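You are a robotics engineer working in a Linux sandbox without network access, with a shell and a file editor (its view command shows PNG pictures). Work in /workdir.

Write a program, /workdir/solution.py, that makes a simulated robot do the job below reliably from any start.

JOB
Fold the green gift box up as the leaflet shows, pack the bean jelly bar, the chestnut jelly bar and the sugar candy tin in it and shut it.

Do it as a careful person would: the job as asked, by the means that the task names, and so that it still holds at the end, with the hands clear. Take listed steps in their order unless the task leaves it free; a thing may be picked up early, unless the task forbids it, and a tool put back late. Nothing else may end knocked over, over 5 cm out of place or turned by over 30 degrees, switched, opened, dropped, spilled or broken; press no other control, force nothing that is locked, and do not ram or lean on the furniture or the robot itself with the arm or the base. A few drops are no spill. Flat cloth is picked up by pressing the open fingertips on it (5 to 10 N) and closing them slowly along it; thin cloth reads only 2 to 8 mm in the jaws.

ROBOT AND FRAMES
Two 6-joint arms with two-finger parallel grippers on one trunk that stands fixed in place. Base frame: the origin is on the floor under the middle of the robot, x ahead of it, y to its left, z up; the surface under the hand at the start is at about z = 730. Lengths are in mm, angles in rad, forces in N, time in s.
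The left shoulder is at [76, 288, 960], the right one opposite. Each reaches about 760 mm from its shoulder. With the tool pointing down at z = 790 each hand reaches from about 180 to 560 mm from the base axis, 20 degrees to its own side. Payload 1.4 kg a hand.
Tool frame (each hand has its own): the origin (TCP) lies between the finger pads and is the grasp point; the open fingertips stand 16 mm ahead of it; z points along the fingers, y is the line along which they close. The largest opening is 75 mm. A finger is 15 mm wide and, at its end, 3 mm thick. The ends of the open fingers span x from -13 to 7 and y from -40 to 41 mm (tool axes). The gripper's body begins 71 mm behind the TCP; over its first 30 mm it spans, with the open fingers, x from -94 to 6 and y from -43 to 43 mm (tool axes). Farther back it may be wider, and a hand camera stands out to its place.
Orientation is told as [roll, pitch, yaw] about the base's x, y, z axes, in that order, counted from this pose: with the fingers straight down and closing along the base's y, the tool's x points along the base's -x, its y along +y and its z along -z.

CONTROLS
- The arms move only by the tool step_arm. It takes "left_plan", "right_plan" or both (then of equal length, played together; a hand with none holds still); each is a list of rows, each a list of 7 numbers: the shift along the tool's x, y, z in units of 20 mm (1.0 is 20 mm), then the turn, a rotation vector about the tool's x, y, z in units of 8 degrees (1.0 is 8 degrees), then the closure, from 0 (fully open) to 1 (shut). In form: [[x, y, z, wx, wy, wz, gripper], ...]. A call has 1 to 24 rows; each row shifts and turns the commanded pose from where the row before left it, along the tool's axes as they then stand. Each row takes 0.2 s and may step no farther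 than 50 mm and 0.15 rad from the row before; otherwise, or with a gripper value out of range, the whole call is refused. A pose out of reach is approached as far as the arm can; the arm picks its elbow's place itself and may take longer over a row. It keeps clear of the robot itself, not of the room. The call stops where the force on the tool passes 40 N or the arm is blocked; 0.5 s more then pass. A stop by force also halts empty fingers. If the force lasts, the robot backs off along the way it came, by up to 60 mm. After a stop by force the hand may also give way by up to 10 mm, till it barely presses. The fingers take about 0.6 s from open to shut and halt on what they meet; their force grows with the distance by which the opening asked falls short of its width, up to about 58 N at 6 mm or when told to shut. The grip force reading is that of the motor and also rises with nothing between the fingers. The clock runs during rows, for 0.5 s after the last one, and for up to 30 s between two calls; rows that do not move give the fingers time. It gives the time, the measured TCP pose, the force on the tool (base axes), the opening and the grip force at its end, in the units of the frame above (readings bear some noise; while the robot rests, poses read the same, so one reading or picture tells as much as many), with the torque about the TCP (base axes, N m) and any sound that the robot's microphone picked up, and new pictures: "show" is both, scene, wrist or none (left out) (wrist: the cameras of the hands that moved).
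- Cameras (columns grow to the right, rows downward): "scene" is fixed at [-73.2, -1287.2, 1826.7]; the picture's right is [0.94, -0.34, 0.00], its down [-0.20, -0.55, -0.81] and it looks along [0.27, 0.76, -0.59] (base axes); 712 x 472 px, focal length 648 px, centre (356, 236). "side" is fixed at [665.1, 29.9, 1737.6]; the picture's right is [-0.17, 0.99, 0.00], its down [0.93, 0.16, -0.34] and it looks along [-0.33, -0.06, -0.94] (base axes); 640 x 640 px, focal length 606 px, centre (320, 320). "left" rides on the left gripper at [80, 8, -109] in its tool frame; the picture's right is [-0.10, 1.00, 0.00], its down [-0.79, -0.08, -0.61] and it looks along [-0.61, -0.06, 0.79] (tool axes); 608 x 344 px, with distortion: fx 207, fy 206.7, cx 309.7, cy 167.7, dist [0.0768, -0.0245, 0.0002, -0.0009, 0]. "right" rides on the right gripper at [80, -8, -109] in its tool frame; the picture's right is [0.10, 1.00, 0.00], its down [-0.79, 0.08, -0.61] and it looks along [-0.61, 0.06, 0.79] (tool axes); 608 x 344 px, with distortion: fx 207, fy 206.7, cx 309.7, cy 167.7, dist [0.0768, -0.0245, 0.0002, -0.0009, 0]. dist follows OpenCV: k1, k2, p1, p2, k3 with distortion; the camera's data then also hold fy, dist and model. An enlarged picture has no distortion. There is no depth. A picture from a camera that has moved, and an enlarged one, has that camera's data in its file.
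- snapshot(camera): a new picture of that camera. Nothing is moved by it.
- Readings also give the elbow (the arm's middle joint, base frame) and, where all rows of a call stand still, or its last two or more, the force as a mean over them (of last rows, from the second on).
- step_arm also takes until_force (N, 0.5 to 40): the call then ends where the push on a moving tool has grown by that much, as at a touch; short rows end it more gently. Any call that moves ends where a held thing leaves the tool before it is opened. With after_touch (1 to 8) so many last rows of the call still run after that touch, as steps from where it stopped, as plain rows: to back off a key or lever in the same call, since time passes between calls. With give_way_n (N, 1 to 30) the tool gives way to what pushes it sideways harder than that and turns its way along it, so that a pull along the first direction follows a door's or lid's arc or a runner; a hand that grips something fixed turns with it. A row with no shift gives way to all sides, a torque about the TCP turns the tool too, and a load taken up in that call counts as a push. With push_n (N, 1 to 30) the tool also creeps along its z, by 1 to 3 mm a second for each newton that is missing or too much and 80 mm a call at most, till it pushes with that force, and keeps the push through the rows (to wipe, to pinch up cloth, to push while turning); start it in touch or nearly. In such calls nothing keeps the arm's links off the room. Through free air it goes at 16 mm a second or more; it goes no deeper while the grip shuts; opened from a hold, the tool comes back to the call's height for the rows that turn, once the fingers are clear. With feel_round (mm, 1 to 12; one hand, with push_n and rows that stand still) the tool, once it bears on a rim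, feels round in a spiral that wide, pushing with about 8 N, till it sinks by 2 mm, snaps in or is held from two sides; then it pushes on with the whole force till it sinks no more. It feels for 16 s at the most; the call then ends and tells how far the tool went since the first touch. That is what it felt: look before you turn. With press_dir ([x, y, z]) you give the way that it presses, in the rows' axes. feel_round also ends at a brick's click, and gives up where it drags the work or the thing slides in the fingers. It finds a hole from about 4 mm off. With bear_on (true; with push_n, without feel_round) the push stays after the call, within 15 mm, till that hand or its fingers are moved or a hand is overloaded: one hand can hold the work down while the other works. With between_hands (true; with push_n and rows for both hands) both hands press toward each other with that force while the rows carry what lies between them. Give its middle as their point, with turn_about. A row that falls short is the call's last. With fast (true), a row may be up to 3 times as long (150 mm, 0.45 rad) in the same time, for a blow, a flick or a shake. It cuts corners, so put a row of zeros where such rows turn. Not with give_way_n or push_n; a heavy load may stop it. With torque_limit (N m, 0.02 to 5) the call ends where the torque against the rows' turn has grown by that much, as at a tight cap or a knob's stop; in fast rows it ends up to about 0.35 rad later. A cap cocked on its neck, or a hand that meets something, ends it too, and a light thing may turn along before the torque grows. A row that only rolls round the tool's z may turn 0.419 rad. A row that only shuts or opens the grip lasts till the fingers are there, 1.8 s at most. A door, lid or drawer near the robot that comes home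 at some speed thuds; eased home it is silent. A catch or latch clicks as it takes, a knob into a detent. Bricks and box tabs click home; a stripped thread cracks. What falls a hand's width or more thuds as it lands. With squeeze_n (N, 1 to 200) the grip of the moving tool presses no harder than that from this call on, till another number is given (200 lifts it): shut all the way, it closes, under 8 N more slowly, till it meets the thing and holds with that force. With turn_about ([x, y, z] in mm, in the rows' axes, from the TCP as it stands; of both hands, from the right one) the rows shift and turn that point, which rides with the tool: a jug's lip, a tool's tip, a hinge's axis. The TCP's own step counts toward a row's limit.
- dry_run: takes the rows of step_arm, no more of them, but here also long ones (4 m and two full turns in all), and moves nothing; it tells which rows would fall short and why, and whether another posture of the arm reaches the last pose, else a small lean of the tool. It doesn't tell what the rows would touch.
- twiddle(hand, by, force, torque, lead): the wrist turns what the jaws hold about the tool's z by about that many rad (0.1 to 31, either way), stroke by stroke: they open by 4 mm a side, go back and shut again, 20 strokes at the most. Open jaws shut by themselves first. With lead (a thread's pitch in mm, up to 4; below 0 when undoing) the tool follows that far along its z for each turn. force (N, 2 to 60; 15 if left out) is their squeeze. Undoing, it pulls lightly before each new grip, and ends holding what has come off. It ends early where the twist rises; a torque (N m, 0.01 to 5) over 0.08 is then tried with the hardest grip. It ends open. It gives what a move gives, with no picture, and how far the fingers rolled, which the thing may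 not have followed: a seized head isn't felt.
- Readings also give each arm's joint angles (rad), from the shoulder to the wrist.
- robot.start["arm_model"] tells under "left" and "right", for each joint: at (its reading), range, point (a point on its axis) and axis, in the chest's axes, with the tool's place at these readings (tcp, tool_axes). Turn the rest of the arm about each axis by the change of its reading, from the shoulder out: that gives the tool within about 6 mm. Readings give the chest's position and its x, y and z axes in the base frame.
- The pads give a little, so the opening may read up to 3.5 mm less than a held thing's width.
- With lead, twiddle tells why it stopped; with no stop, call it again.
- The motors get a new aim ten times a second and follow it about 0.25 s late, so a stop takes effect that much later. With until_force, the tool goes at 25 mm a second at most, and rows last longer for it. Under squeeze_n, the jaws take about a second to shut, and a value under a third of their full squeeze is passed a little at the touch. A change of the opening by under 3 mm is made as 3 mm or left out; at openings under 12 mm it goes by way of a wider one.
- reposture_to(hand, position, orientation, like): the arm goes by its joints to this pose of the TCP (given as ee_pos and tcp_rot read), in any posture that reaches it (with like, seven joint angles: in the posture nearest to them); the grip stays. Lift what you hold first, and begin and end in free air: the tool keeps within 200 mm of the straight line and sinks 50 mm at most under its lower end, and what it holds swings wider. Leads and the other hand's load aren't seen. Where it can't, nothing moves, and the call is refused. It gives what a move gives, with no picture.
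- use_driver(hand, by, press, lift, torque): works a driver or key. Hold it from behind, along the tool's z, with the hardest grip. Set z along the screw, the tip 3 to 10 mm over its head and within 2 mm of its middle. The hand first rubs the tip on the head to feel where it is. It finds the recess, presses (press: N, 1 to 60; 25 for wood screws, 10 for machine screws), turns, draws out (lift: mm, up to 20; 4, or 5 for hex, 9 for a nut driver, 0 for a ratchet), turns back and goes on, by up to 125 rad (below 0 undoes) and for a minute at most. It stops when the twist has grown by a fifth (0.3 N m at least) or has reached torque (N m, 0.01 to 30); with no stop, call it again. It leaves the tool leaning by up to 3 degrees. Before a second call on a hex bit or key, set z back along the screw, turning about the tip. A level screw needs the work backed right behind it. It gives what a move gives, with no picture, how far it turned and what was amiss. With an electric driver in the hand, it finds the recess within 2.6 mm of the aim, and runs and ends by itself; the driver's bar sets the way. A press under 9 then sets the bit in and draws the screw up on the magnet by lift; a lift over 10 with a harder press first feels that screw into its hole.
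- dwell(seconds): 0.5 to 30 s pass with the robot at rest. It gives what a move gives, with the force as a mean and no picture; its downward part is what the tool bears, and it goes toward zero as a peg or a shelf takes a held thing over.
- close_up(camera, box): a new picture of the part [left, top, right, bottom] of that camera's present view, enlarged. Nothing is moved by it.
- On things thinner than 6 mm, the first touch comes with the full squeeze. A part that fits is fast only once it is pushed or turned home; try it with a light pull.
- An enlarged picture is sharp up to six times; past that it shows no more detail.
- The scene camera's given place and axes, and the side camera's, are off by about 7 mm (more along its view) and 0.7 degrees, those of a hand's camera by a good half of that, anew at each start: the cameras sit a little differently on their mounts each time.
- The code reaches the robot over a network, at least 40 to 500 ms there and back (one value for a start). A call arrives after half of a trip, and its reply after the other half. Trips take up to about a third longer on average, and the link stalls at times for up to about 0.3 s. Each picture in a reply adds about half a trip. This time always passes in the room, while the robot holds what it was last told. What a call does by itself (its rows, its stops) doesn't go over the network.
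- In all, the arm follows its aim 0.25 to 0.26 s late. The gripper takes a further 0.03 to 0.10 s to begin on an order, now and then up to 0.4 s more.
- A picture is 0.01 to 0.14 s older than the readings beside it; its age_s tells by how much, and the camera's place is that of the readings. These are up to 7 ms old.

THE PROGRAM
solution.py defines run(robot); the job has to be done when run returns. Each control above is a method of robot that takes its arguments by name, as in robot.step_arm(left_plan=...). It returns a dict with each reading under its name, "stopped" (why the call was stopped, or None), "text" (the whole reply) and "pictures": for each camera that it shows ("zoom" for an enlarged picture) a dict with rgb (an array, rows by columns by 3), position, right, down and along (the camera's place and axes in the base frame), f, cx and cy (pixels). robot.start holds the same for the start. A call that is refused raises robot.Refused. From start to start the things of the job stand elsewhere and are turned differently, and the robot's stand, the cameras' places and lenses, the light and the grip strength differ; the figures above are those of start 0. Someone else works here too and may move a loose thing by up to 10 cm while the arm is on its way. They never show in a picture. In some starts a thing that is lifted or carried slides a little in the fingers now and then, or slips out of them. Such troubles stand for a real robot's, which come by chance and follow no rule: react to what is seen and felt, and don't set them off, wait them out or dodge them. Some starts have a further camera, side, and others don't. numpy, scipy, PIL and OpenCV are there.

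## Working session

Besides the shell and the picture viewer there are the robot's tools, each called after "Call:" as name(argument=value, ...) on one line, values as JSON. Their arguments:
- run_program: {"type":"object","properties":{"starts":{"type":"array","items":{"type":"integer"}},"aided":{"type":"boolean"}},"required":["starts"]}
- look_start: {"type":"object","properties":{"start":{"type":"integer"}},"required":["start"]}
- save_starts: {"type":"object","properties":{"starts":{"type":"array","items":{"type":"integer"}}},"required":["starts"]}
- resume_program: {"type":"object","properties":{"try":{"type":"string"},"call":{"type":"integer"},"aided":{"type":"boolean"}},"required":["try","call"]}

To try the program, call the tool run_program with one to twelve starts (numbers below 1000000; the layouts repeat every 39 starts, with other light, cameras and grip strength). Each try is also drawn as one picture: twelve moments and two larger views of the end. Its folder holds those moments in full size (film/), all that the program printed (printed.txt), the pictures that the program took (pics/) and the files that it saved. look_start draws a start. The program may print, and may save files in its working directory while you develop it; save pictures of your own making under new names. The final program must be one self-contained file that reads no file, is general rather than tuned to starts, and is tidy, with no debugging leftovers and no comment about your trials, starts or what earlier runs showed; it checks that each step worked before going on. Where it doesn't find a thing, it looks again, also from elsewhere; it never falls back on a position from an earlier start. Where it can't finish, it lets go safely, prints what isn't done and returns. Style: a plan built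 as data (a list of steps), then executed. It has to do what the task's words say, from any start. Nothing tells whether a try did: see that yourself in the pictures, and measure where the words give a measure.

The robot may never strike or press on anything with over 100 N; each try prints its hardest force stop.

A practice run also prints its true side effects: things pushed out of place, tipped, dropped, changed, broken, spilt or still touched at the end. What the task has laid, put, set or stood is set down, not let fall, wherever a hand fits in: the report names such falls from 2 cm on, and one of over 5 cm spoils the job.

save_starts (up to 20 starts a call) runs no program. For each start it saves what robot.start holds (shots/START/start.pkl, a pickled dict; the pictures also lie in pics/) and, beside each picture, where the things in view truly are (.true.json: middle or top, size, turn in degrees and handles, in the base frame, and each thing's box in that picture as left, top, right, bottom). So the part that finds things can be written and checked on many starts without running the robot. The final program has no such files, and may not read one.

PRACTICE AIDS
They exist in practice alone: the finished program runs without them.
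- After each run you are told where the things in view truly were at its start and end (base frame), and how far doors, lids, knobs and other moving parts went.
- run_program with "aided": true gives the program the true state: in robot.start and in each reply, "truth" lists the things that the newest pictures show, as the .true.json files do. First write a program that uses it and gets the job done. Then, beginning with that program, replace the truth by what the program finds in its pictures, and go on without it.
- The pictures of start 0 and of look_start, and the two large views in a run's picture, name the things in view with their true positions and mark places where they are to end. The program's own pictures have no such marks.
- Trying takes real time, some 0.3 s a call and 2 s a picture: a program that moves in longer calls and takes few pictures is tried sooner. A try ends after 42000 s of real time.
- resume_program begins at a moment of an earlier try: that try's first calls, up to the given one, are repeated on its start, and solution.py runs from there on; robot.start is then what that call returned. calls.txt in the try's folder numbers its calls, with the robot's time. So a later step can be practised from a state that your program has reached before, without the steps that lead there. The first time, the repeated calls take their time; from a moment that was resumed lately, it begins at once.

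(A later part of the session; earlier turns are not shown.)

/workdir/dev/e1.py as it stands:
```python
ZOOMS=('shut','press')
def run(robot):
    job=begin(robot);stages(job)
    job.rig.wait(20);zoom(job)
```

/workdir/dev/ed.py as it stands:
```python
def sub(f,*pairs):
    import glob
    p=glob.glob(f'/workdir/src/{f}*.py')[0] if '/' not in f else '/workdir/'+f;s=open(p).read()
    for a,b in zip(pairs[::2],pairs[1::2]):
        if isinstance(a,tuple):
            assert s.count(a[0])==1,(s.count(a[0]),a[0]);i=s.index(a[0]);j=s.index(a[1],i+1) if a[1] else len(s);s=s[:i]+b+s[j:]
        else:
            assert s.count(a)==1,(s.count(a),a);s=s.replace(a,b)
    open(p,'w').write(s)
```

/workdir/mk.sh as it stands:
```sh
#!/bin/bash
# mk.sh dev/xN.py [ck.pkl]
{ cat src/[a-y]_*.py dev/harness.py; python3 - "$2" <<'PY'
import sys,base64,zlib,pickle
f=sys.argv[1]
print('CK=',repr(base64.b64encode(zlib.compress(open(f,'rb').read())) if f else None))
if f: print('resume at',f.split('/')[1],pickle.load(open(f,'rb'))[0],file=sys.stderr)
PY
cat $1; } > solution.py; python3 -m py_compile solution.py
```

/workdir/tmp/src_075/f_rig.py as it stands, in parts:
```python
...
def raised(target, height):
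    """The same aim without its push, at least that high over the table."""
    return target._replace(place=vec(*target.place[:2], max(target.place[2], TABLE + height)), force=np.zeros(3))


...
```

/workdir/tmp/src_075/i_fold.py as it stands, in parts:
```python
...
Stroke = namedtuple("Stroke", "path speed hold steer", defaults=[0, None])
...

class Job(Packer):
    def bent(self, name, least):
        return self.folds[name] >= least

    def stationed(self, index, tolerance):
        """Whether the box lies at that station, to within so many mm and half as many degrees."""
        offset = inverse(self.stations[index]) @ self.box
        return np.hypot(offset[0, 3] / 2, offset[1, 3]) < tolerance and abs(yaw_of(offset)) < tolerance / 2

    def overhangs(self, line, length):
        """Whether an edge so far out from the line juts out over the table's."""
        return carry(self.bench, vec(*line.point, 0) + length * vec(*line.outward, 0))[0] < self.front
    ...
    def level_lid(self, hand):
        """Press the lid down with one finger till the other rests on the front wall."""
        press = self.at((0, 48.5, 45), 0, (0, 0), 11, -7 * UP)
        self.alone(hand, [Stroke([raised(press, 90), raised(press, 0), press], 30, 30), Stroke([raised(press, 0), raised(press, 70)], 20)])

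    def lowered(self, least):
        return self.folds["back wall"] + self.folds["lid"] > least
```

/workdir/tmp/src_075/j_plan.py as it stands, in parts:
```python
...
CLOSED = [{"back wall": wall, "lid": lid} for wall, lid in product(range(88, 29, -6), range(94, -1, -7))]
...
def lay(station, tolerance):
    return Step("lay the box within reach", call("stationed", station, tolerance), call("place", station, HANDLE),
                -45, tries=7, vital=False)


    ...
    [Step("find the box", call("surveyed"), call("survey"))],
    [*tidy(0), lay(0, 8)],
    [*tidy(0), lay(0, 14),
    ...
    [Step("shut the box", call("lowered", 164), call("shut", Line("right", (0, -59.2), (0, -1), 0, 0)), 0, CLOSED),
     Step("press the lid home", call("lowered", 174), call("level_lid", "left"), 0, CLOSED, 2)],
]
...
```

```bash
cd /workdir; for s in 16 8 6 7; do grep -E "^  look" runs/075_start$s/log.txt | sed -E 's/^  look ([0-9]+) .*( RW[-0-9()]+).*/\1\2/; s/^  look ([0-9]+) .*/\1/' | head -22 | tr '\n' ' '; echo; done; cat src/h_pack.py src/e_scene.py
```

```text
65 73 81 91 113 126 RW16 149 RW16 159 RW17 169 RW17 179 RW18(15) 189 RW17 202 RW17 220 RW17 249 RW16 259 RW15 268 RW15 279 RW15 295 RW15 310 RW55 322 RW90 335 RW91 348 RW91 
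75 83 91 99 109 120 141 154 RW12 179 RW12 189 RW13 199 RW14 209 RW13 219 RW13 232 RW13 241 RW13 266 RW13 276 RW12 285 RW13 296 RW12 313 RW12 329 RW51 343 RW92 
65 73 83 93 118 131 156 166 176 186 196 209 218 245 255 264 278 RW14 294 RW13 309 RW93 322 RW92 336 RW92 352 RW92 
78 86 94 102 110 118 126 136 147 171 184 RW20 209 RW17 219 RW17 229 RW18 239 RW18 249 RW17 262 RW17 271 RW18 308 RW17 318 RW17 328 RW17 337 RW19 
# ---------------------------------------------------------------- moving the sweets

SQUEEZE = 4.5
# The aims with which the jaws take a sweet and set it down, and where the sweet lies in the tool's frame between them.
Grasp = namedtuple("Grasp", "take put held")


def holding(pose, gap, pitch, offset):
    """The aim with which the jaws stand astride a sweet."""
    return aim(pose, (offset - 3, 0, 4.5), 0, (pitch, 0), gap)


def stretch(hand, places):
    """By how much these places lie outside the part of the table that the hand reaches with ease."""
    x, y, _ = places.T
    return np.clip([np.linalg.norm(places[..., :2] - SHOULDERS[hand], axis=-1) - 440, 300 - x, -70 - HANDS[hand] * y], 0, None).sum(0)


def spacing(things, places):
    """How far each place keeps from the points of the things, seen from above."""
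    return cKDTree(np.vstack(things)[:, :2]).query(places[:, :2])[0]


class Packer(Workplace):
    def others(self, name):
        return {other: carry(pose, SWEETS[other].shape) for other, pose in self.sweets.items() if other != name}

    def obstacles(self, name):
        """Points over the card and the other sweets."""
        return np.vstack([blank_cloud(self.box, self.folds), *self.others(name).values()])

    def grasp(self, hand, name, goal, period):
        """The easiest way to take a sweet and to set it down at the goal, turned by any multiple of period."""
        sweet, obstacles = SWEETS[name], self.obstacles(name)
        tree = cKDTree(obstacles[obstacles[:, 2] > TABLE + 2 * CARD])
        offsets, twists = ((0, -20, 20), (0, -20, 20, -40, 40)) if sweet.shape is BAR else ([0], [0])

        def merit(pose, angle, play, hold, twist=0):
            target = holding(pose @ frame(R=rz(angle + twist)), sweet.width + play + abs(twist) / 2, *hold)
            points = carry(tool_frame(target), hand_cloud(target.gap))
            room = min(self.rig.room(hand, raised(target, height)) for height in (0, 55))
            clear = min(2 * tree.query(points, distance_upper_bound=9)[0].min() - 6, leaflet_gap(self.leaflet, points) - 10)
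            return min(2 * room, 8) + min(clear, 8) - abs(twist) / 4 + play / 8 - abs(wrap(yaw_of(pose) + angle)) / 60, target

        def pair(hold):
            take = best(merit(self.sweets[name], angle, play, hold, twist) for angle in range(0, 360, sweet.period)
                        for play, twist in [(12, 0), *product([24], twists)])
            put = best(merit(goal, angle, play, hold) for angle in range(0, 360, period) for play in (7, 16))
            return take[0] + put[0] - abs(hold[0]) / 8 - abs(hold[1]) / 4, take[1], put[1], hold

        _, take, put, hold = best(map(pair, product((0, -12, -24, -36, 15, 28), offsets)))
        return Grasp(self.rig.eased(hand, take), self.rig.eased(hand, put), inverse(tool_frame(holding(frame(), 0, *hold))))

    def approach(self, hand, name, goal, period):
        """Bring the hand over a sweet and look again, till it lies as it was last seen."""
        self.park(OTHER[hand])
        grasp = self.grasp(hand, name, goal, period)
        for _ in range(4):
            above = raised(grasp.take, 65)
            self.travel(**{hand: above._replace(gap=JAWS)})
            del self.sweets[name]
            self.notice([self.rig.view(hand)])
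            if not self.knows(name):
                break
            grasp = self.grasp(hand, name, goal, period)
            if np.linalg.norm((grasp.take.place - above.place)[:2]) < 25 and np.abs(grasp.take.axes - above.axes).max() < 0.6:
                return grasp
        raise Halted(f"the {name} is not where it was")

    def passage(self, hand, name, grasp):
        """The lowest way over the table on which a held sweet and the hand pass all else."""
        sweet, obstacles = SWEETS[name], self.obstacles(name)
        load = np.vstack([hand_cloud(sweet.width), carry(grasp.held, sweet.shape)])
        vias = [self.rig.eased(hand, blend(grasp.take, grasp.put, t)._replace(gap=0)) for t in np.linspace(0, 1, 14)]
        lifts = maximum_filter1d([lift_needed(obstacles, carry(tool_frame(via), load)) for via in vias], 5)
        return [self.rig.eased(hand, lifted(via, lift + 13)) for via, lift in zip(vias, lifts)]

    def fetch(self, hand, name, grasp):
        """Take a sweet lightly and carry it to above its goal; returns the way that it went."""
        take, width, path = grasp.take, SWEETS[name].width, self.passage(hand, name, grasp)
        wide, shut = (lifted(take, gap / 2 * abs(take.axes[2, 1])) for gap in (take.gap, width))
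        self.move(70, **{hand: [raised(take, 55), raised(take, 30), wide]})
        self.move(40, {"squeeze_n": SQUEEZE}, **{hand: [shut._replace(gap=0)] * 6})
        if not 12 < self.rig.gap(hand) < width + 4:
            raise Halted(f"the {name} is not in the jaws")
        self.move(100, {"carrying": True}, **{hand: path})
        return path

    def lower(self, hand, put):
        """Bring a held sweet down till it bears on something; returns whether it went all the way."""
        self.move(45, {"carrying": True}, **{hand: [put._replace(gap=0), put._replace(gap=0, force=-1.5 * UP)]})
        return self.rig.reached(hand).place[2] < put.place[2] + 7

    def release(self, hand, name, put, held):
        """Let go of a sweet that stands on its ground, rise and see how it lies."""
        self.move(60, **{hand: [put] * 3})
        self.sweets[name] = tool_frame(put) @ held
        self.move(80, {"squeeze_n": 200}, **{hand: [self.rig.eased(hand, raised(put, height)._replace(gap=gap))
                                                    for height, gap in ((55, put.gap), (80, JAWS))]})
        self.notice([self.rig.view(hand)], name)

    def working_area(self, first):
        """The table's points that the card and the fingers need from that station on."""
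        poses = [level(self.box)] + self.stations[first:]
        return ([blank_cloud(pose, self.folds) for leg in zip(poses, poses[1:]) for pose in between(*leg)]
                + [carry(pose, station.area) for pose, station in zip(poses[1:], STATIONS[first:])])

    def uneven_area(self):
        """The points of the card on which no sweet may wait: its rim, its floor and all that stands up."""
        frames, card = panel_frames(self.box, self.folds), blank_cloud(self.box, self.folds)
        rim = [carry(frames[NAMES[panel]], (*place, 0)) for panel, place in zip(EDGE_PANEL[EDGE_CUT], EDGE_PLACE[EDGE_CUT])]
        return rim + [carry(self.box, panel_cloud("floor")), card[card[:, 2] > TABLE + 2 * CARD]]

    def handy(self, name):
        return stretch("left", self.sweets[name][:3, 3]) < 30

    def lies_ready(self, name, first):
        """Whether that sweet lies handy for the left hand, and out of the way from that station on."""
        return self.handy(name) and spacing(self.working_area(first), carry(self.sweets[name], SWEETS[name].shape)).min() > 12

    def free_place(self, hand, name, area):
        """The nearest place for a sweet that is clear of the area and handy for this hand and the left one."""
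        place, radius = self.sweets[name][:3, 3], np.linalg.norm(SWEETS[name].shape[:, :2], axis=1).max()
        spots = corners(np.arange(self.front + radius + 15, 640, 8),
                        np.arange(self.right + radius + 15, self.right + TABLE_WIDTH - 60, 8), [TABLE])
        easel = [] if self.leaflet is None else [carry(self.leaflet, LEAFLET - (30, 0, 0))]
        free = spacing([*area, *self.others(name).values(), *easel], spots) - radius
        strain = np.maximum(stretch(hand, spots), stretch("left", spots))
        spot = spots[np.argmax(15 * np.minimum(free, 28) - (strain / 4) ** 3 - np.linalg.norm(spots - place, axis=1))]
        return frame(spot + self.ground(spot) * UP)

    def set_aside(self, name, first, needed=()):
        """Move a sweet out of the way, or first another that hinders the hand; the right hand only passes it on to the left."""
        left, right = (stretch(hand, self.sweets[name][:3, 3]) for hand in HANDS)
        hand, area = ("left", self.working_area(first)) if left <= max(right, 35) else ("right", self.uneven_area())
        grasp = self.approach(hand, name, self.free_place(hand, name, [*area, *needed]), 30)
        room = carry(tool_frame(grasp.take), hand_cloud(grasp.take.gap))
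        for other, points in self.others(name).items():
            if not needed and cKDTree(room).query(points)[0].min() < 5:
                return self.set_aside(other, first, [room])
        self.fetch(hand, name, grasp)
        self.lower(hand, grasp.put)
        self.release(hand, name, grasp.put, grasp.held)

    def pack(self, name):
        """Set a sweet in its berth, measuring the box once more from above it; take it back if something is in the way."""
        if not self.handy(name):
            return self.set_aside(name, -1)
        hand, sweet, bench = "left", SWEETS[name], self.bench
        grasp = self.approach(hand, name, bench @ frame(sweet.berth), sweet.period)
        if not self.packed(name):
            path = self.fetch(hand, name, grasp)
            self.look(HANDS)
            above, put = (moved(self.bench @ inverse(bench), target) for target in (path[-1], grasp.put))
            self.move(60, {"carrying": True}, **{hand: [above]})
            if not self.lower(hand, put):
                put = grasp.take
                self.move(100, {"carrying": True}, **{hand: [above] + path[::-1]})
                self.lower(hand, put)
            self.release(hand, name, put, grasp.held)

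    def packed(self, name):
        """Whether that sweet was last seen within a few mm of its berth."""
        sweet = SWEETS[name]
        spread = np.abs(carry(inverse(self.bench) @ self.sweets[name], sweet.shape) - sweet.berth).max(0)
        return ((spread - sweet.shape.max(0))[:2] < (7, 5.5)).all()


# ---------------------------------------------------------------- seeing the sweets, the table and the leaflet

SWEET_HEIGHT = 18.0
BAR = corners(np.linspace(-37, 37, 13), np.linspace(-15, 15, 5), (0, SWEET_HEIGHT))
TIN = np.vstack([corners((12, 23.5), [0], (0, SWEET_HEIGHT)) @ rz(angle) for angle in range(0, 360, 15)])
# A sweet looks the same when turned by its period; its berth is its place in the box, in the bench frame.
Sweet = namedtuple("Sweet", "shape width period tint levels berth")
SWEETS = {
    "bean jelly bar": Sweet(BAR, 30, 180, "red", (0.06, 0.14), (27, -23, CARD)),
    "chestnut jelly bar": Sweet(BAR, 30, 180, "yellow", (0.14, 0.25, 0.38), (27, 16, CARD)),
    "sugar candy tin": Sweet(TIN, 47, 30, "pink", (0.03, 0.07), (-40, -4, CARD)),
}
COMPASS = np.array([rz(angle)[0, :2] for angle in range(0, 360, 10)])


def fit_outline(view, shape, outline):
    """The pose on the table in which a convex thing best fills that outline, and its misfit in mm."""
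    extent = (outline @ COMPASS.T).max(0)
    ray = view.camera[:3, :3] @ view.rays((outline.min(0) + outline.max(0))[None] / 2)[0]
    depth = (TABLE + SWEET_HEIGHT / 2 - view.camera[2, 3]) / min(ray[2], -0.01)
    scale = depth / view.focal[0]
    if depth > 600 or not 35 < np.ptp(outline, axis=0).max() * scale < 170:
        return np.inf, None

    def residuals(x):
        return np.r_[((view.pixels(carry(on_table(*x[:3]), shape)) @ COMPASS.T).max(0) + x[3] - extent) * scale, 3 * x[3]]

    x, y, _ = view.camera[:3, 3] + depth * ray
    yaw = min(range(0, 180, 15), key=lambda yaw: np.abs(residuals((x, y, yaw, 0))).sum())
    fit = least_squares(residuals, (x, y, yaw, 0), max_nfev=10)
    return np.sqrt(np.mean(fit.fun ** 2)), on_table(*fit.x[:3])


def sight_sweet(view, sweet):
    """The misfit and pose of each blob that shows whole, lies on the mat or the card and has the sweet's colour and shape."""
    found = []
    for threshold in sweet.levels:
        mask = cv2.morphologyEx((view.tints[sweet.tint] > threshold).astype(np.uint8), cv2.MORPH_CLOSE, np.ones((5, 5)))
        for contour in cv2.findContours(mask, cv2.RETR_EXTERNAL, cv2.CHAIN_APPROX_SIMPLE)[0]:
            hull = cv2.convexHull(contour)
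            if cv2.contourArea(hull) < 120:
                continue
            outline = hull[:, 0].astype(float)
            around = outline[(outline @ COMPASS.T).argmax(0)] + 4 * COMPASS
            if sample(view.clear, around).min() > 0.99 and np.median(sample(view.tints["yellow"], around)) < 0.12:
                found.append(fit_outline(view, sweet.shape, outline))
    return [(misfit, pose) for misfit, pose in found if misfit < 2.2]


def find_sweet(views, sweet, ground):
    """The sweet's pose as the views show it best, or None; ground tells how high a thing lies at a place."""
    found = [(-misfit - np.linalg.norm(pose[:3, 3] - view.camera[:3, 3]) / 100, pose, view.camera[:3, 3] - pose[:3, 3])
             for view in views for misfit, pose in sight_sweet(view, sweet)]
    if found:
        _, pose, to_camera = best(found)
        return frame(ground(pose[:3, 3]) * to_camera / to_camera[2]) @ pose


TABLE_WIDTH, RIM = 900.0, 8.0


def find_table(views):
    """The x of the table's front edge and the y of its right one: there the grey mat gives way to wood."""
    wood, seen = 0, 1e-3
    for view in views:
        telling = view.clear * (view.rgb[..., 0] > 40) * (view.green < 0.08)
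        wood += from_above(view, telling * np.clip(view.tints["yellow"] / 0.1 - 1, -1, 1), 0)
        seen += from_above(view, telling, 0)

    def edge(places, profile):
        return places[5 + np.correlate(profile, [1] * 5 + [-1] * 5).argmax()] - CELL / 2 - RIM

    wood, xs, ys = wood / seen, MAP_X[:, 0], MAP_Y[0]
    front = edge(xs, wood[xs < 480][:, np.abs(ys - 100) < 300].sum(1))
    return front, edge(ys, wood[np.abs(xs - front - 200) < 180][:, ys < -100].sum(0))


SLOPE = vec(np.cos(np.radians(60)), 0, np.sin(np.radians(60)))


def on_leaflet(across, up):
    """A grid of points on the leaning leaflet, from the middle of its foot."""
    return np.array([s * SLOPE + (0, y, 0) for y in across for s in up])


LEAFLET = on_leaflet(range(-215, 216, 10), range(0, 311, 10))
DRAWINGS = np.vstack([on_leaflet((-135, -100, -65), (27, 50, 73)), on_leaflet((70, 105, 140), (48, 60)),
                      on_leaflet((145, 170), [223]), on_leaflet((-160, -130), [150])])
MARGINS = np.vstack([on_leaflet((-160, -40, 35, 175), (30, 70)), on_leaflet((-135, -100, -65, 70, 140), [97]),
                     on_leaflet((145, 170), [262]), on_leaflet((-160, -130), [185])])


def find_leaflet(views, box):
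    """The frame of the leaflet's foot, from the pattern of its dark green drawings; None if no view shows it."""
    for view in views:
        view.hide(blank_cloud(box, FLAT), 5)
    feet = corners(np.arange(380, 900, 8), np.arange(-400, 640, 12), [TABLE])
    marks, signs = np.vstack([DRAWINGS, MARGINS]), np.r_[np.ones(len(DRAWINGS)), np.full(len(MARGINS), -1.5)]
    options = []
    for yaw in range(-20, 21, 4):
        points = feet[:, None] + marks @ rz(yaw).T
        scores = sum(sample((view.green > 0.13) * view.clear, view.pixels(points)) @ signs for view in views)
        options.append((scores.max(), frame(feet[scores.argmax()], rz(yaw))))
    score, foot = max(options, key=lambda option: option[0])
    return foot if score > 14 else None


def leaflet_gap(foot, points):
    """How far these points keep from the leaflet's easel."""
    if foot is None:
        return np.inf
    x, y, z = carry(inverse(foot), points).T
    return np.max([z * SLOPE[0] - x * SLOPE[2], np.abs(y) - 215, z - 275], 0).min()


def map_cells(points):
    cells = np.round((points[:, :2] - (MAP_X[0, 0], MAP_Y[0, 0])) / CELL).astype(int)
    return tuple(np.clip(cells, 0, np.subtract(MAP_X.shape, 1)).T)


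def lift_needed(obstacles, points):
    """How far the points have to be raised to pass over the obstacles."""
    relief = np.full(MAP_X.shape, TABLE)
    np.maximum.at(relief, map_cells(obstacles), obstacles[:, 2])
    return (cv2.dilate(relief, np.ones((5, 5)))[map_cells(points)] - points[:, 2]).max()
```

```bash
cd /workdir; python3 - <<'E'
exec(open('dev/ed.py').read())
sub('i','''class Job(Packer):
''','''class Job(Packer):
    levelled = False

''','''press], 30, 30), Stroke([raised(press, 0), raised(press, 70)], 20)])
''','''press], 30, 20), Stroke([raised(press, 0), raised(press, 70)], 20)])
        self.levelled = True
''','''    def lowered(self, least):
        return self.folds["back wall"] + self.folds["lid"] > least
''','''    def lowered(self, least):
        return self.folds["back wall"] + self.folds["lid"] > least

    def is_shut(self):
        return self.levelled and self.lowered(174)
''')
sub('j','call("lowered", 174), call("level_lid", "left"), 0, CLOSED, 2)','call("is_shut"), call("level_lid", "left"), 0, CLOSED)','lay(0, 8)','lay(0, 10)')
E
./mk.sh dev/e1.py; python3 dev/mock.py 13 | cut -c1-200
```

```text
== 13 front 194.0 stations [array([386.,  76.]), array([418.,  92.]), array([418.,  92.])]
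fold the left back ear t309 cpu1 {reased: (-25 [ 34 86 14 84 -3 -20] npfloat64(4240))}
roll the front wall in t440 cpu2 {hands: (7)}
t 882
```

Call:
run_program(starts=[12,13,14,15,17,19], aided=true)

```text
start 12: the program ran to its end; ended at 1222 s after 487 calls; force stops 1, the hardest at 40 N; side effects: none; picture: runs/076_start12/film.png
truly, at the start (base frame, mm): green gift box middle [455.0, 22.0, 731.0], turned -119.0 degrees; bean jelly bar middle [492.0, 307.0, 739.0], turned 133.0 degrees; green gift box inside top [457.0, 21.0, 733.0], turned -119.0 degrees; chestnut jelly bar middle [542.0, 197.0, 739.0], turned 104.0 degrees; sugar candy tin middle [517.0, -219.0, 739.0], turned 48.0 degrees; green gift box right front ear middle [334.0, -27.0, 731.0], turned to -0.0 degrees (shut 90.0, open 0.0); green gift box right side middle [405.0, -67.0, 731.0], turned to 0.0 degrees (shut 90.0, open 0.0); green gift box inner wall middle [344.0, 85.0, 731.0], turned to 0.0 degrees (shut 90.0, open 0.0); green gift box wall top middle [365.0, 73.0, 731.0], turned to -0.0 degrees (shut 90.0, open 0.0); green gift box front wall middle [386.0, 61.0, 731.0], turned to -0.0 degrees (shut 90.0, open 0.0); green gift box left front ear middle [434.0, 151.0, 731.0], turned to -0.0 degrees (shut 90.0, open 0.0); green gift box right back ear middle [474.0, -105.0, 731.0], turned to 0.0 degrees (shut 90.0, open 0.0); green gift box back wall middle [525.0, -17.0, 731.0], turned to -0.0 degrees (shut 90.0, open 0.0); green gift box left side middle [505.0, 111.0, 731.0], turned to 0.0 degrees (shut 90.0, open 0.0); green gift box right lid wing middle [547.0, -135.0, 731.0], turned to 0.0 degrees (shut 90.0, open 0.0); green gift box lid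 middle [590.0, -53.0, 731.0], turned to -0.0 degrees (shut 90.0, open 0.0)
truly, at the end (base frame, mm): green gift box middle [429.0, 107.0, 731.0], turned 168.0 degrees; bean jelly bar middle [450.0, 79.0, 742.0], turned 167.0 degrees; green gift box inside top [428.0, 105.0, 733.0], turned 168.0 degrees; chestnut jelly bar middle [459.0, 117.0, 742.0], turned 168.0 degrees; sugar candy tin middle [388.0, 110.0, 742.0], turned 28.0 degrees; green gift box wall top middle [440.0, 162.0, 773.0], turned to 87.3 degrees (shut 90.0, open 0.0); green gift box lid middle [427.0, 100.0, 773.0], turned to 93.0 degrees (shut 90.0, open 0.0); green gift box lid flap middle [439.0, 154.0, 756.0], turned to 86.3 degrees (shut 90.0, open 0.0); green gift box right front ear middle [386.0, 173.0, 752.0], turned to 89.5 degrees (shut 90.0, open 0.0); green gift box inner wall middle [440.0, 158.0, 753.0], turned to 91.7 degrees (shut 90.0, open 0.0); green gift box front wall middle [441.0, 165.0, 752.0], turned to 89.3 degrees (shut 90.0, open 0.0); green gift box right lid wing middle [355.0, 118.0, 758.0], turned to 98.2 degrees (shut 90.0, open 0.0); green gift box right side middle [349.0, 124.0, 752.0], turned to 89.4 degrees (shut 90.0, open 0.0); green gift box left back ear middle [474.0, 40.0, 752.0], turned to 89.3 degrees (shut 90.0, open 0.0); green gift box back wall middle [416.0, 48.0, 752.0], turned to 86.9 degrees (shut 90.0, open 0.0); green gift box left front ear middle [495.0, 150.0, 752.0], turned to 89.5 degrees (shut 90.0, open 0.0)
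truly, parts that move: green gift box right front ear turns from 90 (shut) to 0 (open) degrees: -0 at the start, -19 to 146.2 on the way, 89.5 at the end; green gift box right side turns from 90 (shut) to 0 (open) degrees: 0 at the start, -0.1 to 142.6 on the way, 89.4 at the end; green gift box inner wall turns from 90 (shut) to 0 (open) degrees: 0 at the start, 0 to 109.8 on the way, 91.7 at the end; green gift box wall top turns from 90 (shut) to 0 (open) degrees: -0 at the start, -0 to 96.4 on the way, 87.3 at the end; green gift box front wall turns from 90 (shut) to 0 (open) degrees: -0 at the start, -0 to 91 on the way, 89.3 at the end; green gift box left front ear turns from 90 (shut) to 0 (open) degrees: -0 at the start, -10.1 to 151.2 on the way, 89.5 at the end; green gift box right back ear turns from 90 (shut) to 0 (open) degrees: 0 at the start, -19 to 155.2 on the way, 89.2 at the end; green gift box back wall turns from 90 (shut) to 0 (open) degrees: -0 at the start, -1.4 to 90.6 on the way, 86.9 at the end

start 13: the program ran to its end; ended at 1068 s after 424 calls; force stops 0; side effects: none; picture: runs/076_start13/film.png
truly, at the start (base frame, mm): green gift box middle [377.0, 131.0, 731.0], turned -117.0 degrees; bean jelly bar middle [386.0, 407.0, 739.0], turned 37.0 degrees; green gift box inside top [378.0, 131.0, 733.0], turned -117.0 degrees; chestnut jelly bar middle [319.0, 316.0, 739.0], turned 21.0 degrees; sugar candy tin middle [450.0, -87.0, 739.0], turned -8.0 degrees; green gift box right side middle [330.0, 40.0, 731.0], turned to 0.0 degrees (shut 90.0, open 0.0); green gift box right front ear middle [258.0, 77.0, 731.0], turned to -0.0 degrees (shut 90.0, open 0.0); green gift box left front ear middle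 [350.0, 259.0, 731.0], turned to -0.0 degrees (shut 90.0, open 0.0); green gift box right back ear middle [401.0, 5.0, 731.0], turned to 0.0 degrees (shut 90.0, open 0.0); green gift box inner wall middle [263.0, 189.0, 731.0], turned to 0.0 degrees (shut 90.0, open 0.0); green gift box front wall middle [305.0, 167.0, 731.0], turned to -0.0 degrees (shut 90.0, open 0.0); green gift box wall top middle [284.0, 178.0, 731.0], turned to -0.0 degrees (shut 90.0, open 0.0); green gift box left side middle [423.0, 223.0, 731.0], turned to 0.0 degrees (shut 90.0, open 0.0); green gift box back wall middle [448.0, 95.0, 731.0], turned to -0.0 degrees (shut 90.0, open 0.0); green gift box right lid wing middle [475.0, -21.0, 731.0], turned to 0.0 degrees (shut 90.0, open 0.0); green gift box left back ear middle [493.0, 187.0, 731.0], turned to 0.0 degrees (shut 90.0, open 0.0)
truly, at the end (base frame, mm): green gift box middle [424.0, 99.0, 731.0], turned 167.0 degrees; bean jelly bar middle [445.0, 68.0, 742.0], turned -14.0 degrees; green gift box inside top [423.0, 97.0, 733.0], turned 167.0 degrees; chestnut jelly bar middle [454.0, 108.0, 742.0], turned -14.0 degrees; green gift box wall top middle [436.0, 153.0, 773.0], turned to 84.2 degrees (shut 90.0, open 0.0); green gift box lid middle [422.0, 92.0, 773.0], turned to 92.9 degrees (shut 90.0, open 0.0); green gift box lid flap middle [434.0, 145.0, 757.0], turned to 86.5 degrees (shut 90.0, open 0.0); green gift box right front ear middle [382.0, 166.0, 752.0], turned to 89.5 degrees (shut 90.0, open 0.0); green gift box inner wall middle [435.0, 150.0, 753.0], turned to 94.7 degrees (shut 90.0, open 0.0); green gift box front wall middle [437.0, 157.0, 752.0], turned to 89.3 degrees (shut 90.0, open 0.0); green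 gift box right lid wing middle [350.0, 111.0, 758.0], turned to 99.8 degrees (shut 90.0, open 0.0); green gift box right side middle [344.0, 117.0, 752.0], turned to 89.8 degrees (shut 90.0, open 0.0); green gift box left back ear middle [468.0, 31.0, 752.0], turned to 89.3 degrees (shut 90.0, open 0.0); green gift box back wall middle [410.0, 40.0, 752.0], turned to 86.9 degrees (shut 90.0, open 0.0); green gift box left front ear middle [491.0, 141.0, 752.0], turned to 89.5 degrees (shut 90.0, open 0.0); green gift box right back ear middle [354.0, 57.0, 752.0], turned to 89.3 degrees (shut 90.0, open 0.0)
truly, parts that move: green gift box right side turns from 90 (shut) to 0 (open) degrees: 0 at the start, 0 to 142.9 on the way, 89.8 at the end; green gift box right front ear turns from 90 (shut) to 0 (open) degrees: -0 at the start, -19.8 to 147.1 on the way, 89.5 at the end; green gift box left front ear turns from 90 (shut) to 0 (open) degrees: -0 at the start, -13 to 148.7 on the way, 89.5 at the end; green gift box right back ear turns from 90 (shut) to 0 (open) degrees: 0 at the start, -19.8 to 154.6 on the way, 89.3 at the end; green gift box inner wall turns from 90 (shut) to 0 (open) degrees: 0 at the start, 0 to 107.9 on the way, 94.7 at the end; green gift box front wall turns from 90 (shut) to 0 (open) degrees: -0 at the start, -0 to 91 on the way, 89.3 at the end; green gift box wall top turns from 90 (shut) to 0 (open) degrees: -0 at the start, -0.1 to 96.8 on the way, 84.2 at the end; green gift box left side turns from 90 (shut) to 0 (open) degrees: 0 at the start, 0 to 140.5 on the way, 89 at the end

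start 14: the program ran to its end; ended at 1335 s after 498 calls; force stops 0; side effects: none; picture: runs/076_start14/film.png
truly, at the start (base frame, mm): green gift box middle [341.0, 89.0, 731.0], turned -107.0 degrees; bean jelly bar middle [431.0, 381.0, 739.0], turned 159.0 degrees; green gift box inside top [343.0, 89.0, 733.0], turned -107.0 degrees; chestnut jelly bar middle [367.0, 271.0, 739.0], turned 149.0 degrees; sugar candy tin middle [261.0, -141.0, 739.0], turned -68.0 degrees; green gift box right front ear middle [234.0, 15.0, 731.0], turned to -0.0 degrees (shut 90.0, open 0.0); green gift box right side middle [311.0, -9.0, 731.0], turned to 0.0 degrees (shut 90.0, open 0.0); green gift box front wall middle [265.0, 112.0, 731.0], turned to -0.0 degrees (shut 90.0, open 0.0); green gift box right back ear middle [387.0, -31.0, 731.0], turned to 0.0 degrees (shut 90.0, open 0.0); green gift box wall top middle [242.0, 119.0, 731.0], turned to -0.0 degrees (shut 90.0, open 0.0); green gift box inner wall middle [219.0, 126.0, 731.0], turned to -0.0 degrees (shut 90.0, open 0.0); green gift box back wall middle [417.0, 66.0, 731.0], turned to -0.0 degrees (shut 90.0, open 0.0); green gift box left front ear middle [293.0, 210.0, 731.0], turned to -0.0 degrees (shut 90.0, open 0.0); green gift box left side middle [371.0, 187.0, 731.0], turned to 0.0 degrees (shut 90.0, open 0.0); green gift box right lid wing middle [464.0, -45.0, 731.0], turned to 0.0 degrees (shut 90.0, open 0.0); green gift box left back ear middle [446.0, 163.0, 731.0], turned to 0.0 degrees (shut 90.0, open 0.0)
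truly, at the end (base frame, mm): green gift box middle [406.0, 106.0, 731.0], turned 166.0 degrees; green gift box inside top [405.0, 104.0, 733.0], turned 166.0 degrees; chestnut jelly bar middle [436.0, 116.0, 742.0], turned 166.0 degrees; sugar candy tin middle [367.0, 112.0, 742.0], turned -44.0 degrees; green gift box wall top middle [419.0, 160.0, 772.0], turned to 90.9 degrees (shut 90.0, open 0.0); green gift box lid middle [404.0, 99.0, 772.0], turned to 93.1 degrees (shut 90.0, open 0.0); green gift box lid flap middle [417.0, 152.0, 756.0], turned to 86.2 degrees (shut 90.0, open 0.0); green gift box right front ear middle [365.0, 173.0, 752.0], turned to 89.5 degrees (shut 90.0, open 0.0); green gift box inner wall middle [418.0, 156.0, 752.0], turned to 88.1 degrees (shut 90.0, open 0.0); green gift box front wall middle [420.0, 163.0, 752.0], turned to 89.3 degrees (shut 90.0, open 0.0); green gift box right lid wing middle [331.0, 119.0, 758.0], turned to 96.1 degrees (shut 90.0, open 0.0); green gift box right side middle [327.0, 125.0, 752.0], turned to 89.9 degrees (shut 90.0, open 0.0); green gift box left back ear middle [449.0, 38.0, 752.0], turned to 89.3 degrees (shut 90.0, open 0.0); green gift box back wall middle [392.0, 47.0, 752.0], turned to 86.9 degrees (shut 90.0, open 0.0); green gift box left front ear middle [473.0, 147.0, 752.0], turned to 89.5 degrees (shut 90.0, open 0.0); green gift box right back ear middle [336.0, 65.0, 752.0], turned to 89.3 degrees (shut 90.0, open 0.0)
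truly, parts that move: green gift box right front ear turns from 90 (shut) to 0 (open) degrees: -0 at the start, -25.3 to 147.7 on the way, 89.5 at the end; green gift box right side turns from 90 (shut) to 0 (open) degrees: 0 at the start, 0 to 144.9 on the way, 89.9 at the end; green gift box front wall turns from 90 (shut) to 0 (open) degrees: -0 at the start, -0 to 90.6 on the way, 89.3 at the end; green gift box right back ear turns from 90 (shut) to 0 (open) degrees: 0 at the start, -25.3 to 153.8 on the way, 89.3 at the end; green gift box wall top turns from 90 (shut) to 0 (open) degrees: -0 at the start, -0 to 93.7 on the way, 90.9 at the end; green gift box inner wall turns from 90 (shut) to 0 (open) degrees: -0 at the start, -0 to 109.4 on the way, 88.1 at the end; green gift box back wall turns from 90 (shut) to 0 (open) degrees: -0 at the start, -6.7 to 90.6 on the way, 86.9 at the end; green gift box left front ear turns from 90 (shut) to 0 (open) degrees: -0 at the start, -11.5 to 148.4 on the way, 89.5 at the end

start 15: the program ran to its end; ended at 1378 s after 533 calls; force stops 0; side effects: none; picture: runs/076_start15/film.png
truly, at the start (base frame, mm): green gift box middle [358.0, 36.0, 731.0], turned -58.0 degrees; bean jelly bar middle [360.0, 378.0, 739.0], turned -32.0 degrees; green gift box inside top [359.0, 37.0, 733.0], turned -58.0 degrees; chestnut jelly bar middle [521.0, 300.0, 739.0], turned -160.0 degrees; sugar candy tin middle [410.0, -163.0, 739.0], turned 145.0 degrees; green gift box inner wall middle [251.0, -32.0, 731.0], turned to 0.0 degrees (shut 90.0, open 0.0); green gift box wall top middle [270.0, -20.0, 731.0], turned to -0.0 degrees (shut 90.0, open 0.0); green gift box front wall middle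 [291.0, -7.0, 731.0], turned to -0.0 degrees (shut 90.0, open 0.0); green gift box right front ear middle [344.0, -94.0, 731.0], turned to -0.0 degrees (shut 90.0, open 0.0); green gift box left front ear middle [235.0, 79.0, 731.0], turned to -0.0 degrees (shut 90.0, open 0.0); green gift box right side middle [413.0, -50.0, 731.0], turned to 0.0 degrees (shut 90.0, open 0.0); green gift box left side middle [303.0, 122.0, 731.0], turned to 0.0 degrees (shut 90.0, open 0.0); green gift box left back ear middle [370.0, 164.0, 731.0], turned to 0.0 degrees (shut 90.0, open 0.0); green gift box left lid wing middle [441.0, 197.0, 731.0], turned to 0.0 degrees (shut 90.0, open 0.0); green gift box back wall middle [425.0, 79.0, 731.0], turned to -0.0 degrees (shut 90.0, open 0.0); green gift box right back ear middle [479.0, -8.0, 731.0], turned to 0.0 degrees (shut 90.0, open 0.0)
truly, at the end (base frame, mm): green gift box middle [411.0, 96.0, 731.0], turned 167.0 degrees; bean jelly bar middle [432.0, 66.0, 742.0], turned -13.0 degrees; green gift box inside top [410.0, 94.0, 733.0], turned 167.0 degrees; chestnut jelly bar middle [444.0, 105.0, 742.0], turned 167.0 degrees; sugar candy tin middle [370.0, 101.0, 742.0], turned 146.0 degrees; green gift box wall top middle [423.0, 151.0, 772.0], turned to 94.1 degrees (shut 90.0, open 0.0); green gift box lid middle [409.0, 89.0, 772.0], turned to 93.3 degrees (shut 90.0, open 0.0); green gift box lid flap middle [421.0, 143.0, 756.0], turned to 86.0 degrees (shut 90.0, open 0.0); green gift box right front ear middle [368.0, 163.0, 752.0], turned to 89.5 degrees (shut 90.0, open 0.0); green gift box front wall middle [424.0, 154.0, 752.0], turned to 89.3 degrees (shut 90.0, open 0.0); green gift box inner wall middle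 [422.0, 147.0, 752.0], turned to 84.9 degrees (shut 90.0, open 0.0); green gift box right lid wing middle [337.0, 108.0, 758.0], turned to 100.4 degrees (shut 90.0, open 0.0); green gift box back wall middle [397.0, 37.0, 752.0], turned to 87.0 degrees (shut 90.0, open 0.0); green gift box right side middle [331.0, 114.0, 752.0], turned to 90.2 degrees (shut 90.0, open 0.0); green gift box left back ear middle [455.0, 29.0, 752.0], turned to 89.3 degrees (shut 90.0, open 0.0); green gift box left front ear middle [477.0, 138.0, 752.0], turned to 89.5 degrees (shut 90.0, open 0.0)
truly, parts that move: green gift box inner wall turns from 90 (shut) to 0 (open) degrees: 0 at the start, 0 to 101 on the way, 84.9 at the end; green gift box wall top turns from 90 (shut) to 0 (open) degrees: -0 at the start, -0.1 to 97 on the way, 94.1 at the end; green gift box front wall turns from 90 (shut) to 0 (open) degrees: -0 at the start, -0 to 90.4 on the way, 89.3 at the end; green gift box right front ear turns from 90 (shut) to 0 (open) degrees: -0 at the start, -24.4 to 145.4 on the way, 89.5 at the end; green gift box left front ear turns from 90 (shut) to 0 (open) degrees: -0 at the start, -16.7 to 150.5 on the way, 89.5 at the end; green gift box right side turns from 90 (shut) to 0 (open) degrees: 0 at the start, -0.1 to 144.6 on the way, 90.2 at the end; green gift box left side turns from 90 (shut) to 0 (open) degrees: 0 at the start, 0 to 141.8 on the way, 90.2 at the end; green gift box left back ear turns from 90 (shut) to 0 (open) degrees: 0 at the start, -16.7 to 145.5 on the way, 89.3 at the end

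start 17: the program ran to its end; ended at 1479 s after 552 calls; force stops 0; side effects: none; picture: runs/076_start17/film.png
truly, at the start (base frame, mm): green gift box middle [393.0, 41.0, 731.0], turned -78.0 degrees; bean jelly bar middle [400.0, 340.0, 739.0], turned -83.0 degrees; green gift box inside top [394.0, 41.0, 733.0], turned -78.0 degrees; chestnut jelly bar middle [511.0, 240.0, 739.0], turned -125.0 degrees; sugar candy tin middle [324.0, -154.0, 739.0], turned -108.0 degrees; green gift box inner wall middle [268.0, 15.0, 731.0], turned to -0.0 degrees (shut 90.0, open 0.0); green gift box wall top middle [291.0, 20.0, 731.0], turned to -0.0 degrees (shut 90.0, open 0.0); green gift box front wall middle [315.0, 25.0, 731.0], turned to -0.0 degrees (shut 90.0, open 0.0); green gift box right front ear middle [333.0, -75.0, 731.0], turned to -0.0 degrees (shut 90.0, open 0.0); green gift box left side middle [372.0, 141.0, 731.0], turned to 0.0 degrees (shut 90.0, open 0.0); green gift box left back ear middle [450.0, 157.0, 731.0], turned to 0.0 degrees (shut 90.0, open 0.0); green gift box left front ear middle [293.0, 124.0, 731.0], turned to -0.0 degrees (shut 90.0, open 0.0); green gift box right side middle [413.0, -59.0, 731.0], turned to 0.0 degrees (shut 90.0, open 0.0); green gift box left lid wing middle [528.0, 162.0, 731.0], turned to 0.0 degrees (shut 90.0, open 0.0); green gift box back wall middle [471.0, 57.0, 731.0], turned to -0.0 degrees (shut 90.0, open 0.0); green gift box right back ear middle [491.0, -43.0, 731.0], turned to 0.0 degrees (shut 90.0, open 0.0)
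truly, at the end (base frame, mm): green gift box middle [427.0, 96.0, 731.0], turned 170.0 degrees; bean jelly bar middle [449.0, 69.0, 742.0], turned -10.0 degrees; green gift box inside top [427.0, 94.0, 733.0], turned 170.0 degrees; chestnut jelly bar middle [459.0, 107.0, 742.0], turned 169.0 degrees; sugar candy tin middle [389.0, 99.0, 742.0], turned -145.0 degrees; green gift box wall top middle [437.0, 151.0, 772.0], turned to 93.5 degrees (shut 90.0, open 0.0); green gift box lid middle [426.0, 89.0, 771.0], turned to 94.8 degrees (shut 90.0, open 0.0); green gift box right front ear middle [382.0, 161.0, 752.0], turned to 89.5 degrees (shut 90.0, open 0.0); green gift box lid flap middle [436.0, 143.0, 753.0], turned to 84.6 degrees (shut 90.0, open 0.0); green gift box front wall middle [438.0, 154.0, 752.0], turned to 89.3 degrees (shut 90.0, open 0.0); green gift box inner wall middle [436.0, 147.0, 752.0], turned to 85.5 degrees (shut 90.0, open 0.0); green gift box back wall middle [416.0, 37.0, 752.0], turned to 87.0 degrees (shut 90.0, open 0.0); green gift box left back ear middle [474.0, 31.0, 752.0], turned to 89.3 degrees (shut 90.0, open 0.0); green gift box right lid wing middle [351.0, 104.0, 756.0], turned to 92.0 degrees (shut 90.0, open 0.0); green gift box right side middle [347.0, 110.0, 752.0], turned to 89.7 degrees (shut 90.0, open 0.0); green gift box left front ear middle [492.0, 141.0, 752.0], turned to 89.5 degrees (shut 90.0, open 0.0)
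truly, parts that move: green gift box inner wall turns from 90 (shut) to 0 (open) degrees: -0 at the start, -0 to 110.3 on the way, 85.5 at the end; green gift box wall top turns from 90 (shut) to 0 (open) degrees: -0 at the start, -0 to 96.4 on the way, 93.5 at the end; green gift box front wall turns from 90 (shut) to 0 (open) degrees: -0 at the start, -0 to 90.2 on the way, 89.3 at the end; green gift box right front ear turns from 90 (shut) to 0 (open) degrees: -0 at the start, -23.9 to 146.1 on the way, 89.5 at the end; green gift box left side turns from 90 (shut) to 0 (open) degrees: 0 at the start, 0 to 137.9 on the way, 89.6 at the end; green gift box left back ear turns from 90 (shut) to 0 (open) degrees: 0 at the start, -7.4 to 156.2 on the way, 89.3 at the end; green gift box left front ear turns from 90 (shut) to 0 (open) degrees: -0 at the start, -7.5 to 151 on the way, 89.5 at the end; green gift box right side turns from 90 (shut) to 0 (open) degrees: 0 at the start, 0 to 144.4 on the way, 89.7 at the end

start 19: the program ran to its end; ended at 1235 s after 473 calls; force stops 0; side effects: none; picture: runs/076_start19/film.png
truly, at the start (base frame, mm): green gift box middle [431.0, 79.0, 731.0], turned -126.0 degrees; bean jelly bar middle [338.0, 320.0, 739.0], turned 178.0 degrees; green gift box inside top [433.0, 78.0, 733.0], turned -126.0 degrees; chestnut jelly bar middle [261.0, 234.0, 739.0], turned -99.0 degrees; sugar candy tin middle [312.0, -164.0, 739.0], turned -78.0 degrees; green gift box right side middle [372.0, -4.0, 731.0], turned to 0.0 degrees (shut 90.0, open 0.0); green gift box right back ear middle [436.0, -50.0, 731.0], turned to 0.0 degrees (shut 90.0, open 0.0); green gift box right front ear middle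 [306.0, 44.0, 731.0], turned to -0.0 degrees (shut 90.0, open 0.0); green gift box inner wall middle [328.0, 153.0, 731.0], turned to 0.0 degrees (shut 90.0, open 0.0); green gift box right lid wing middle [505.0, -87.0, 731.0], turned to 0.0 degrees (shut 90.0, open 0.0); green gift box left front ear middle [425.0, 209.0, 731.0], turned to -0.0 degrees (shut 90.0, open 0.0); green gift box wall top middle [347.0, 139.0, 731.0], turned to -0.0 degrees (shut 90.0, open 0.0); green gift box back wall middle [496.0, 32.0, 731.0], turned to -0.0 degrees (shut 90.0, open 0.0); green gift box front wall middle [366.0, 125.0, 731.0], turned to -0.0 degrees (shut 90.0, open 0.0); green gift box lid middle [556.0, -11.0, 731.0], turned to -0.0 degrees (shut 90.0, open 0.0); green gift box left side middle [491.0, 162.0, 731.0], turned to 0.0 degrees (shut 90.0, open 0.0)
truly, at the end (base frame, mm): green gift box middle [422.0, 101.0, 731.0], turned 167.0 degrees; bean jelly bar middle [443.0, 73.0, 742.0], turned 167.0 degrees; green gift box inside top [422.0, 100.0, 733.0], turned 167.0 degrees; chestnut jelly bar middle [451.0, 112.0, 742.0], turned 167.0 degrees; sugar candy tin middle [383.0, 105.0, 742.0], turned -89.0 degrees; green gift box wall top middle [435.0, 156.0, 772.0], turned to 92.1 degrees (shut 90.0, open 0.0); green gift box lid middle [421.0, 94.0, 772.0], turned to 93.1 degrees (shut 90.0, open 0.0); green gift box lid flap middle [433.0, 148.0, 756.0], turned to 86.2 degrees (shut 90.0, open 0.0); green gift box right front ear middle [380.0, 168.0, 752.0], turned to 89.5 degrees (shut 90.0, open 0.0); green gift box inner wall middle [434.0, 152.0, 752.0], turned to 86.9 degrees (shut 90.0, open 0.0); green gift box front wall middle [435.0, 159.0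, 752.0], turned to 89.3 degrees (shut 90.0, open 0.0); green gift box right lid wing middle [349.0, 113.0, 758.0], turned to 101.0 degrees (shut 90.0, open 0.0); green gift box right side middle [343.0, 119.0, 752.0], turned to 90.1 degrees (shut 90.0, open 0.0); green gift box left back ear middle [467.0, 34.0, 752.0], turned to 89.3 degrees (shut 90.0, open 0.0); green gift box back wall middle [409.0, 43.0, 752.0], turned to 86.9 degrees (shut 90.0, open 0.0); green gift box left front ear middle [489.0, 144.0, 752.0], turned to 89.5 degrees (shut 90.0, open 0.0)
truly, parts that move: green gift box right side turns from 90 (shut) to 0 (open) degrees: 0 at the start, 0 to 143.7 on the way, 90.1 at the end; green gift box right back ear turns from 90 (shut) to 0 (open) degrees: 0 at the start, -22 to 155.9 on the way, 89.3 at the end; green gift box right front ear turns from 90 (shut) to 0 (open) degrees: -0 at the start, -22 to 146.9 on the way, 89.5 at the end; green gift box inner wall turns from 90 (shut) to 0 (open) degrees: 0 at the start, 0 to 110.1 on the way, 86.9 at the end; green gift box right lid wing turns from 90 (shut) to 0 (open) degrees: 0 at the start, 0 to 169.9 on the way, 101 at the end; green gift box left front ear turns from 90 (shut) to 0 (open) degrees: -0 at the start, -11.3 to 150.4 on the way, 89.5 at the end; green gift box wall top turns from 90 (shut) to 0 (open) degrees: -0 at the start, -0 to 93.6 on the way, 92.1 at the end; green gift box back wall turns from 90 (shut) to 0 (open) degrees: -0 at the start, -0.4 to 90.6 on the way, 86.9 at the end
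```

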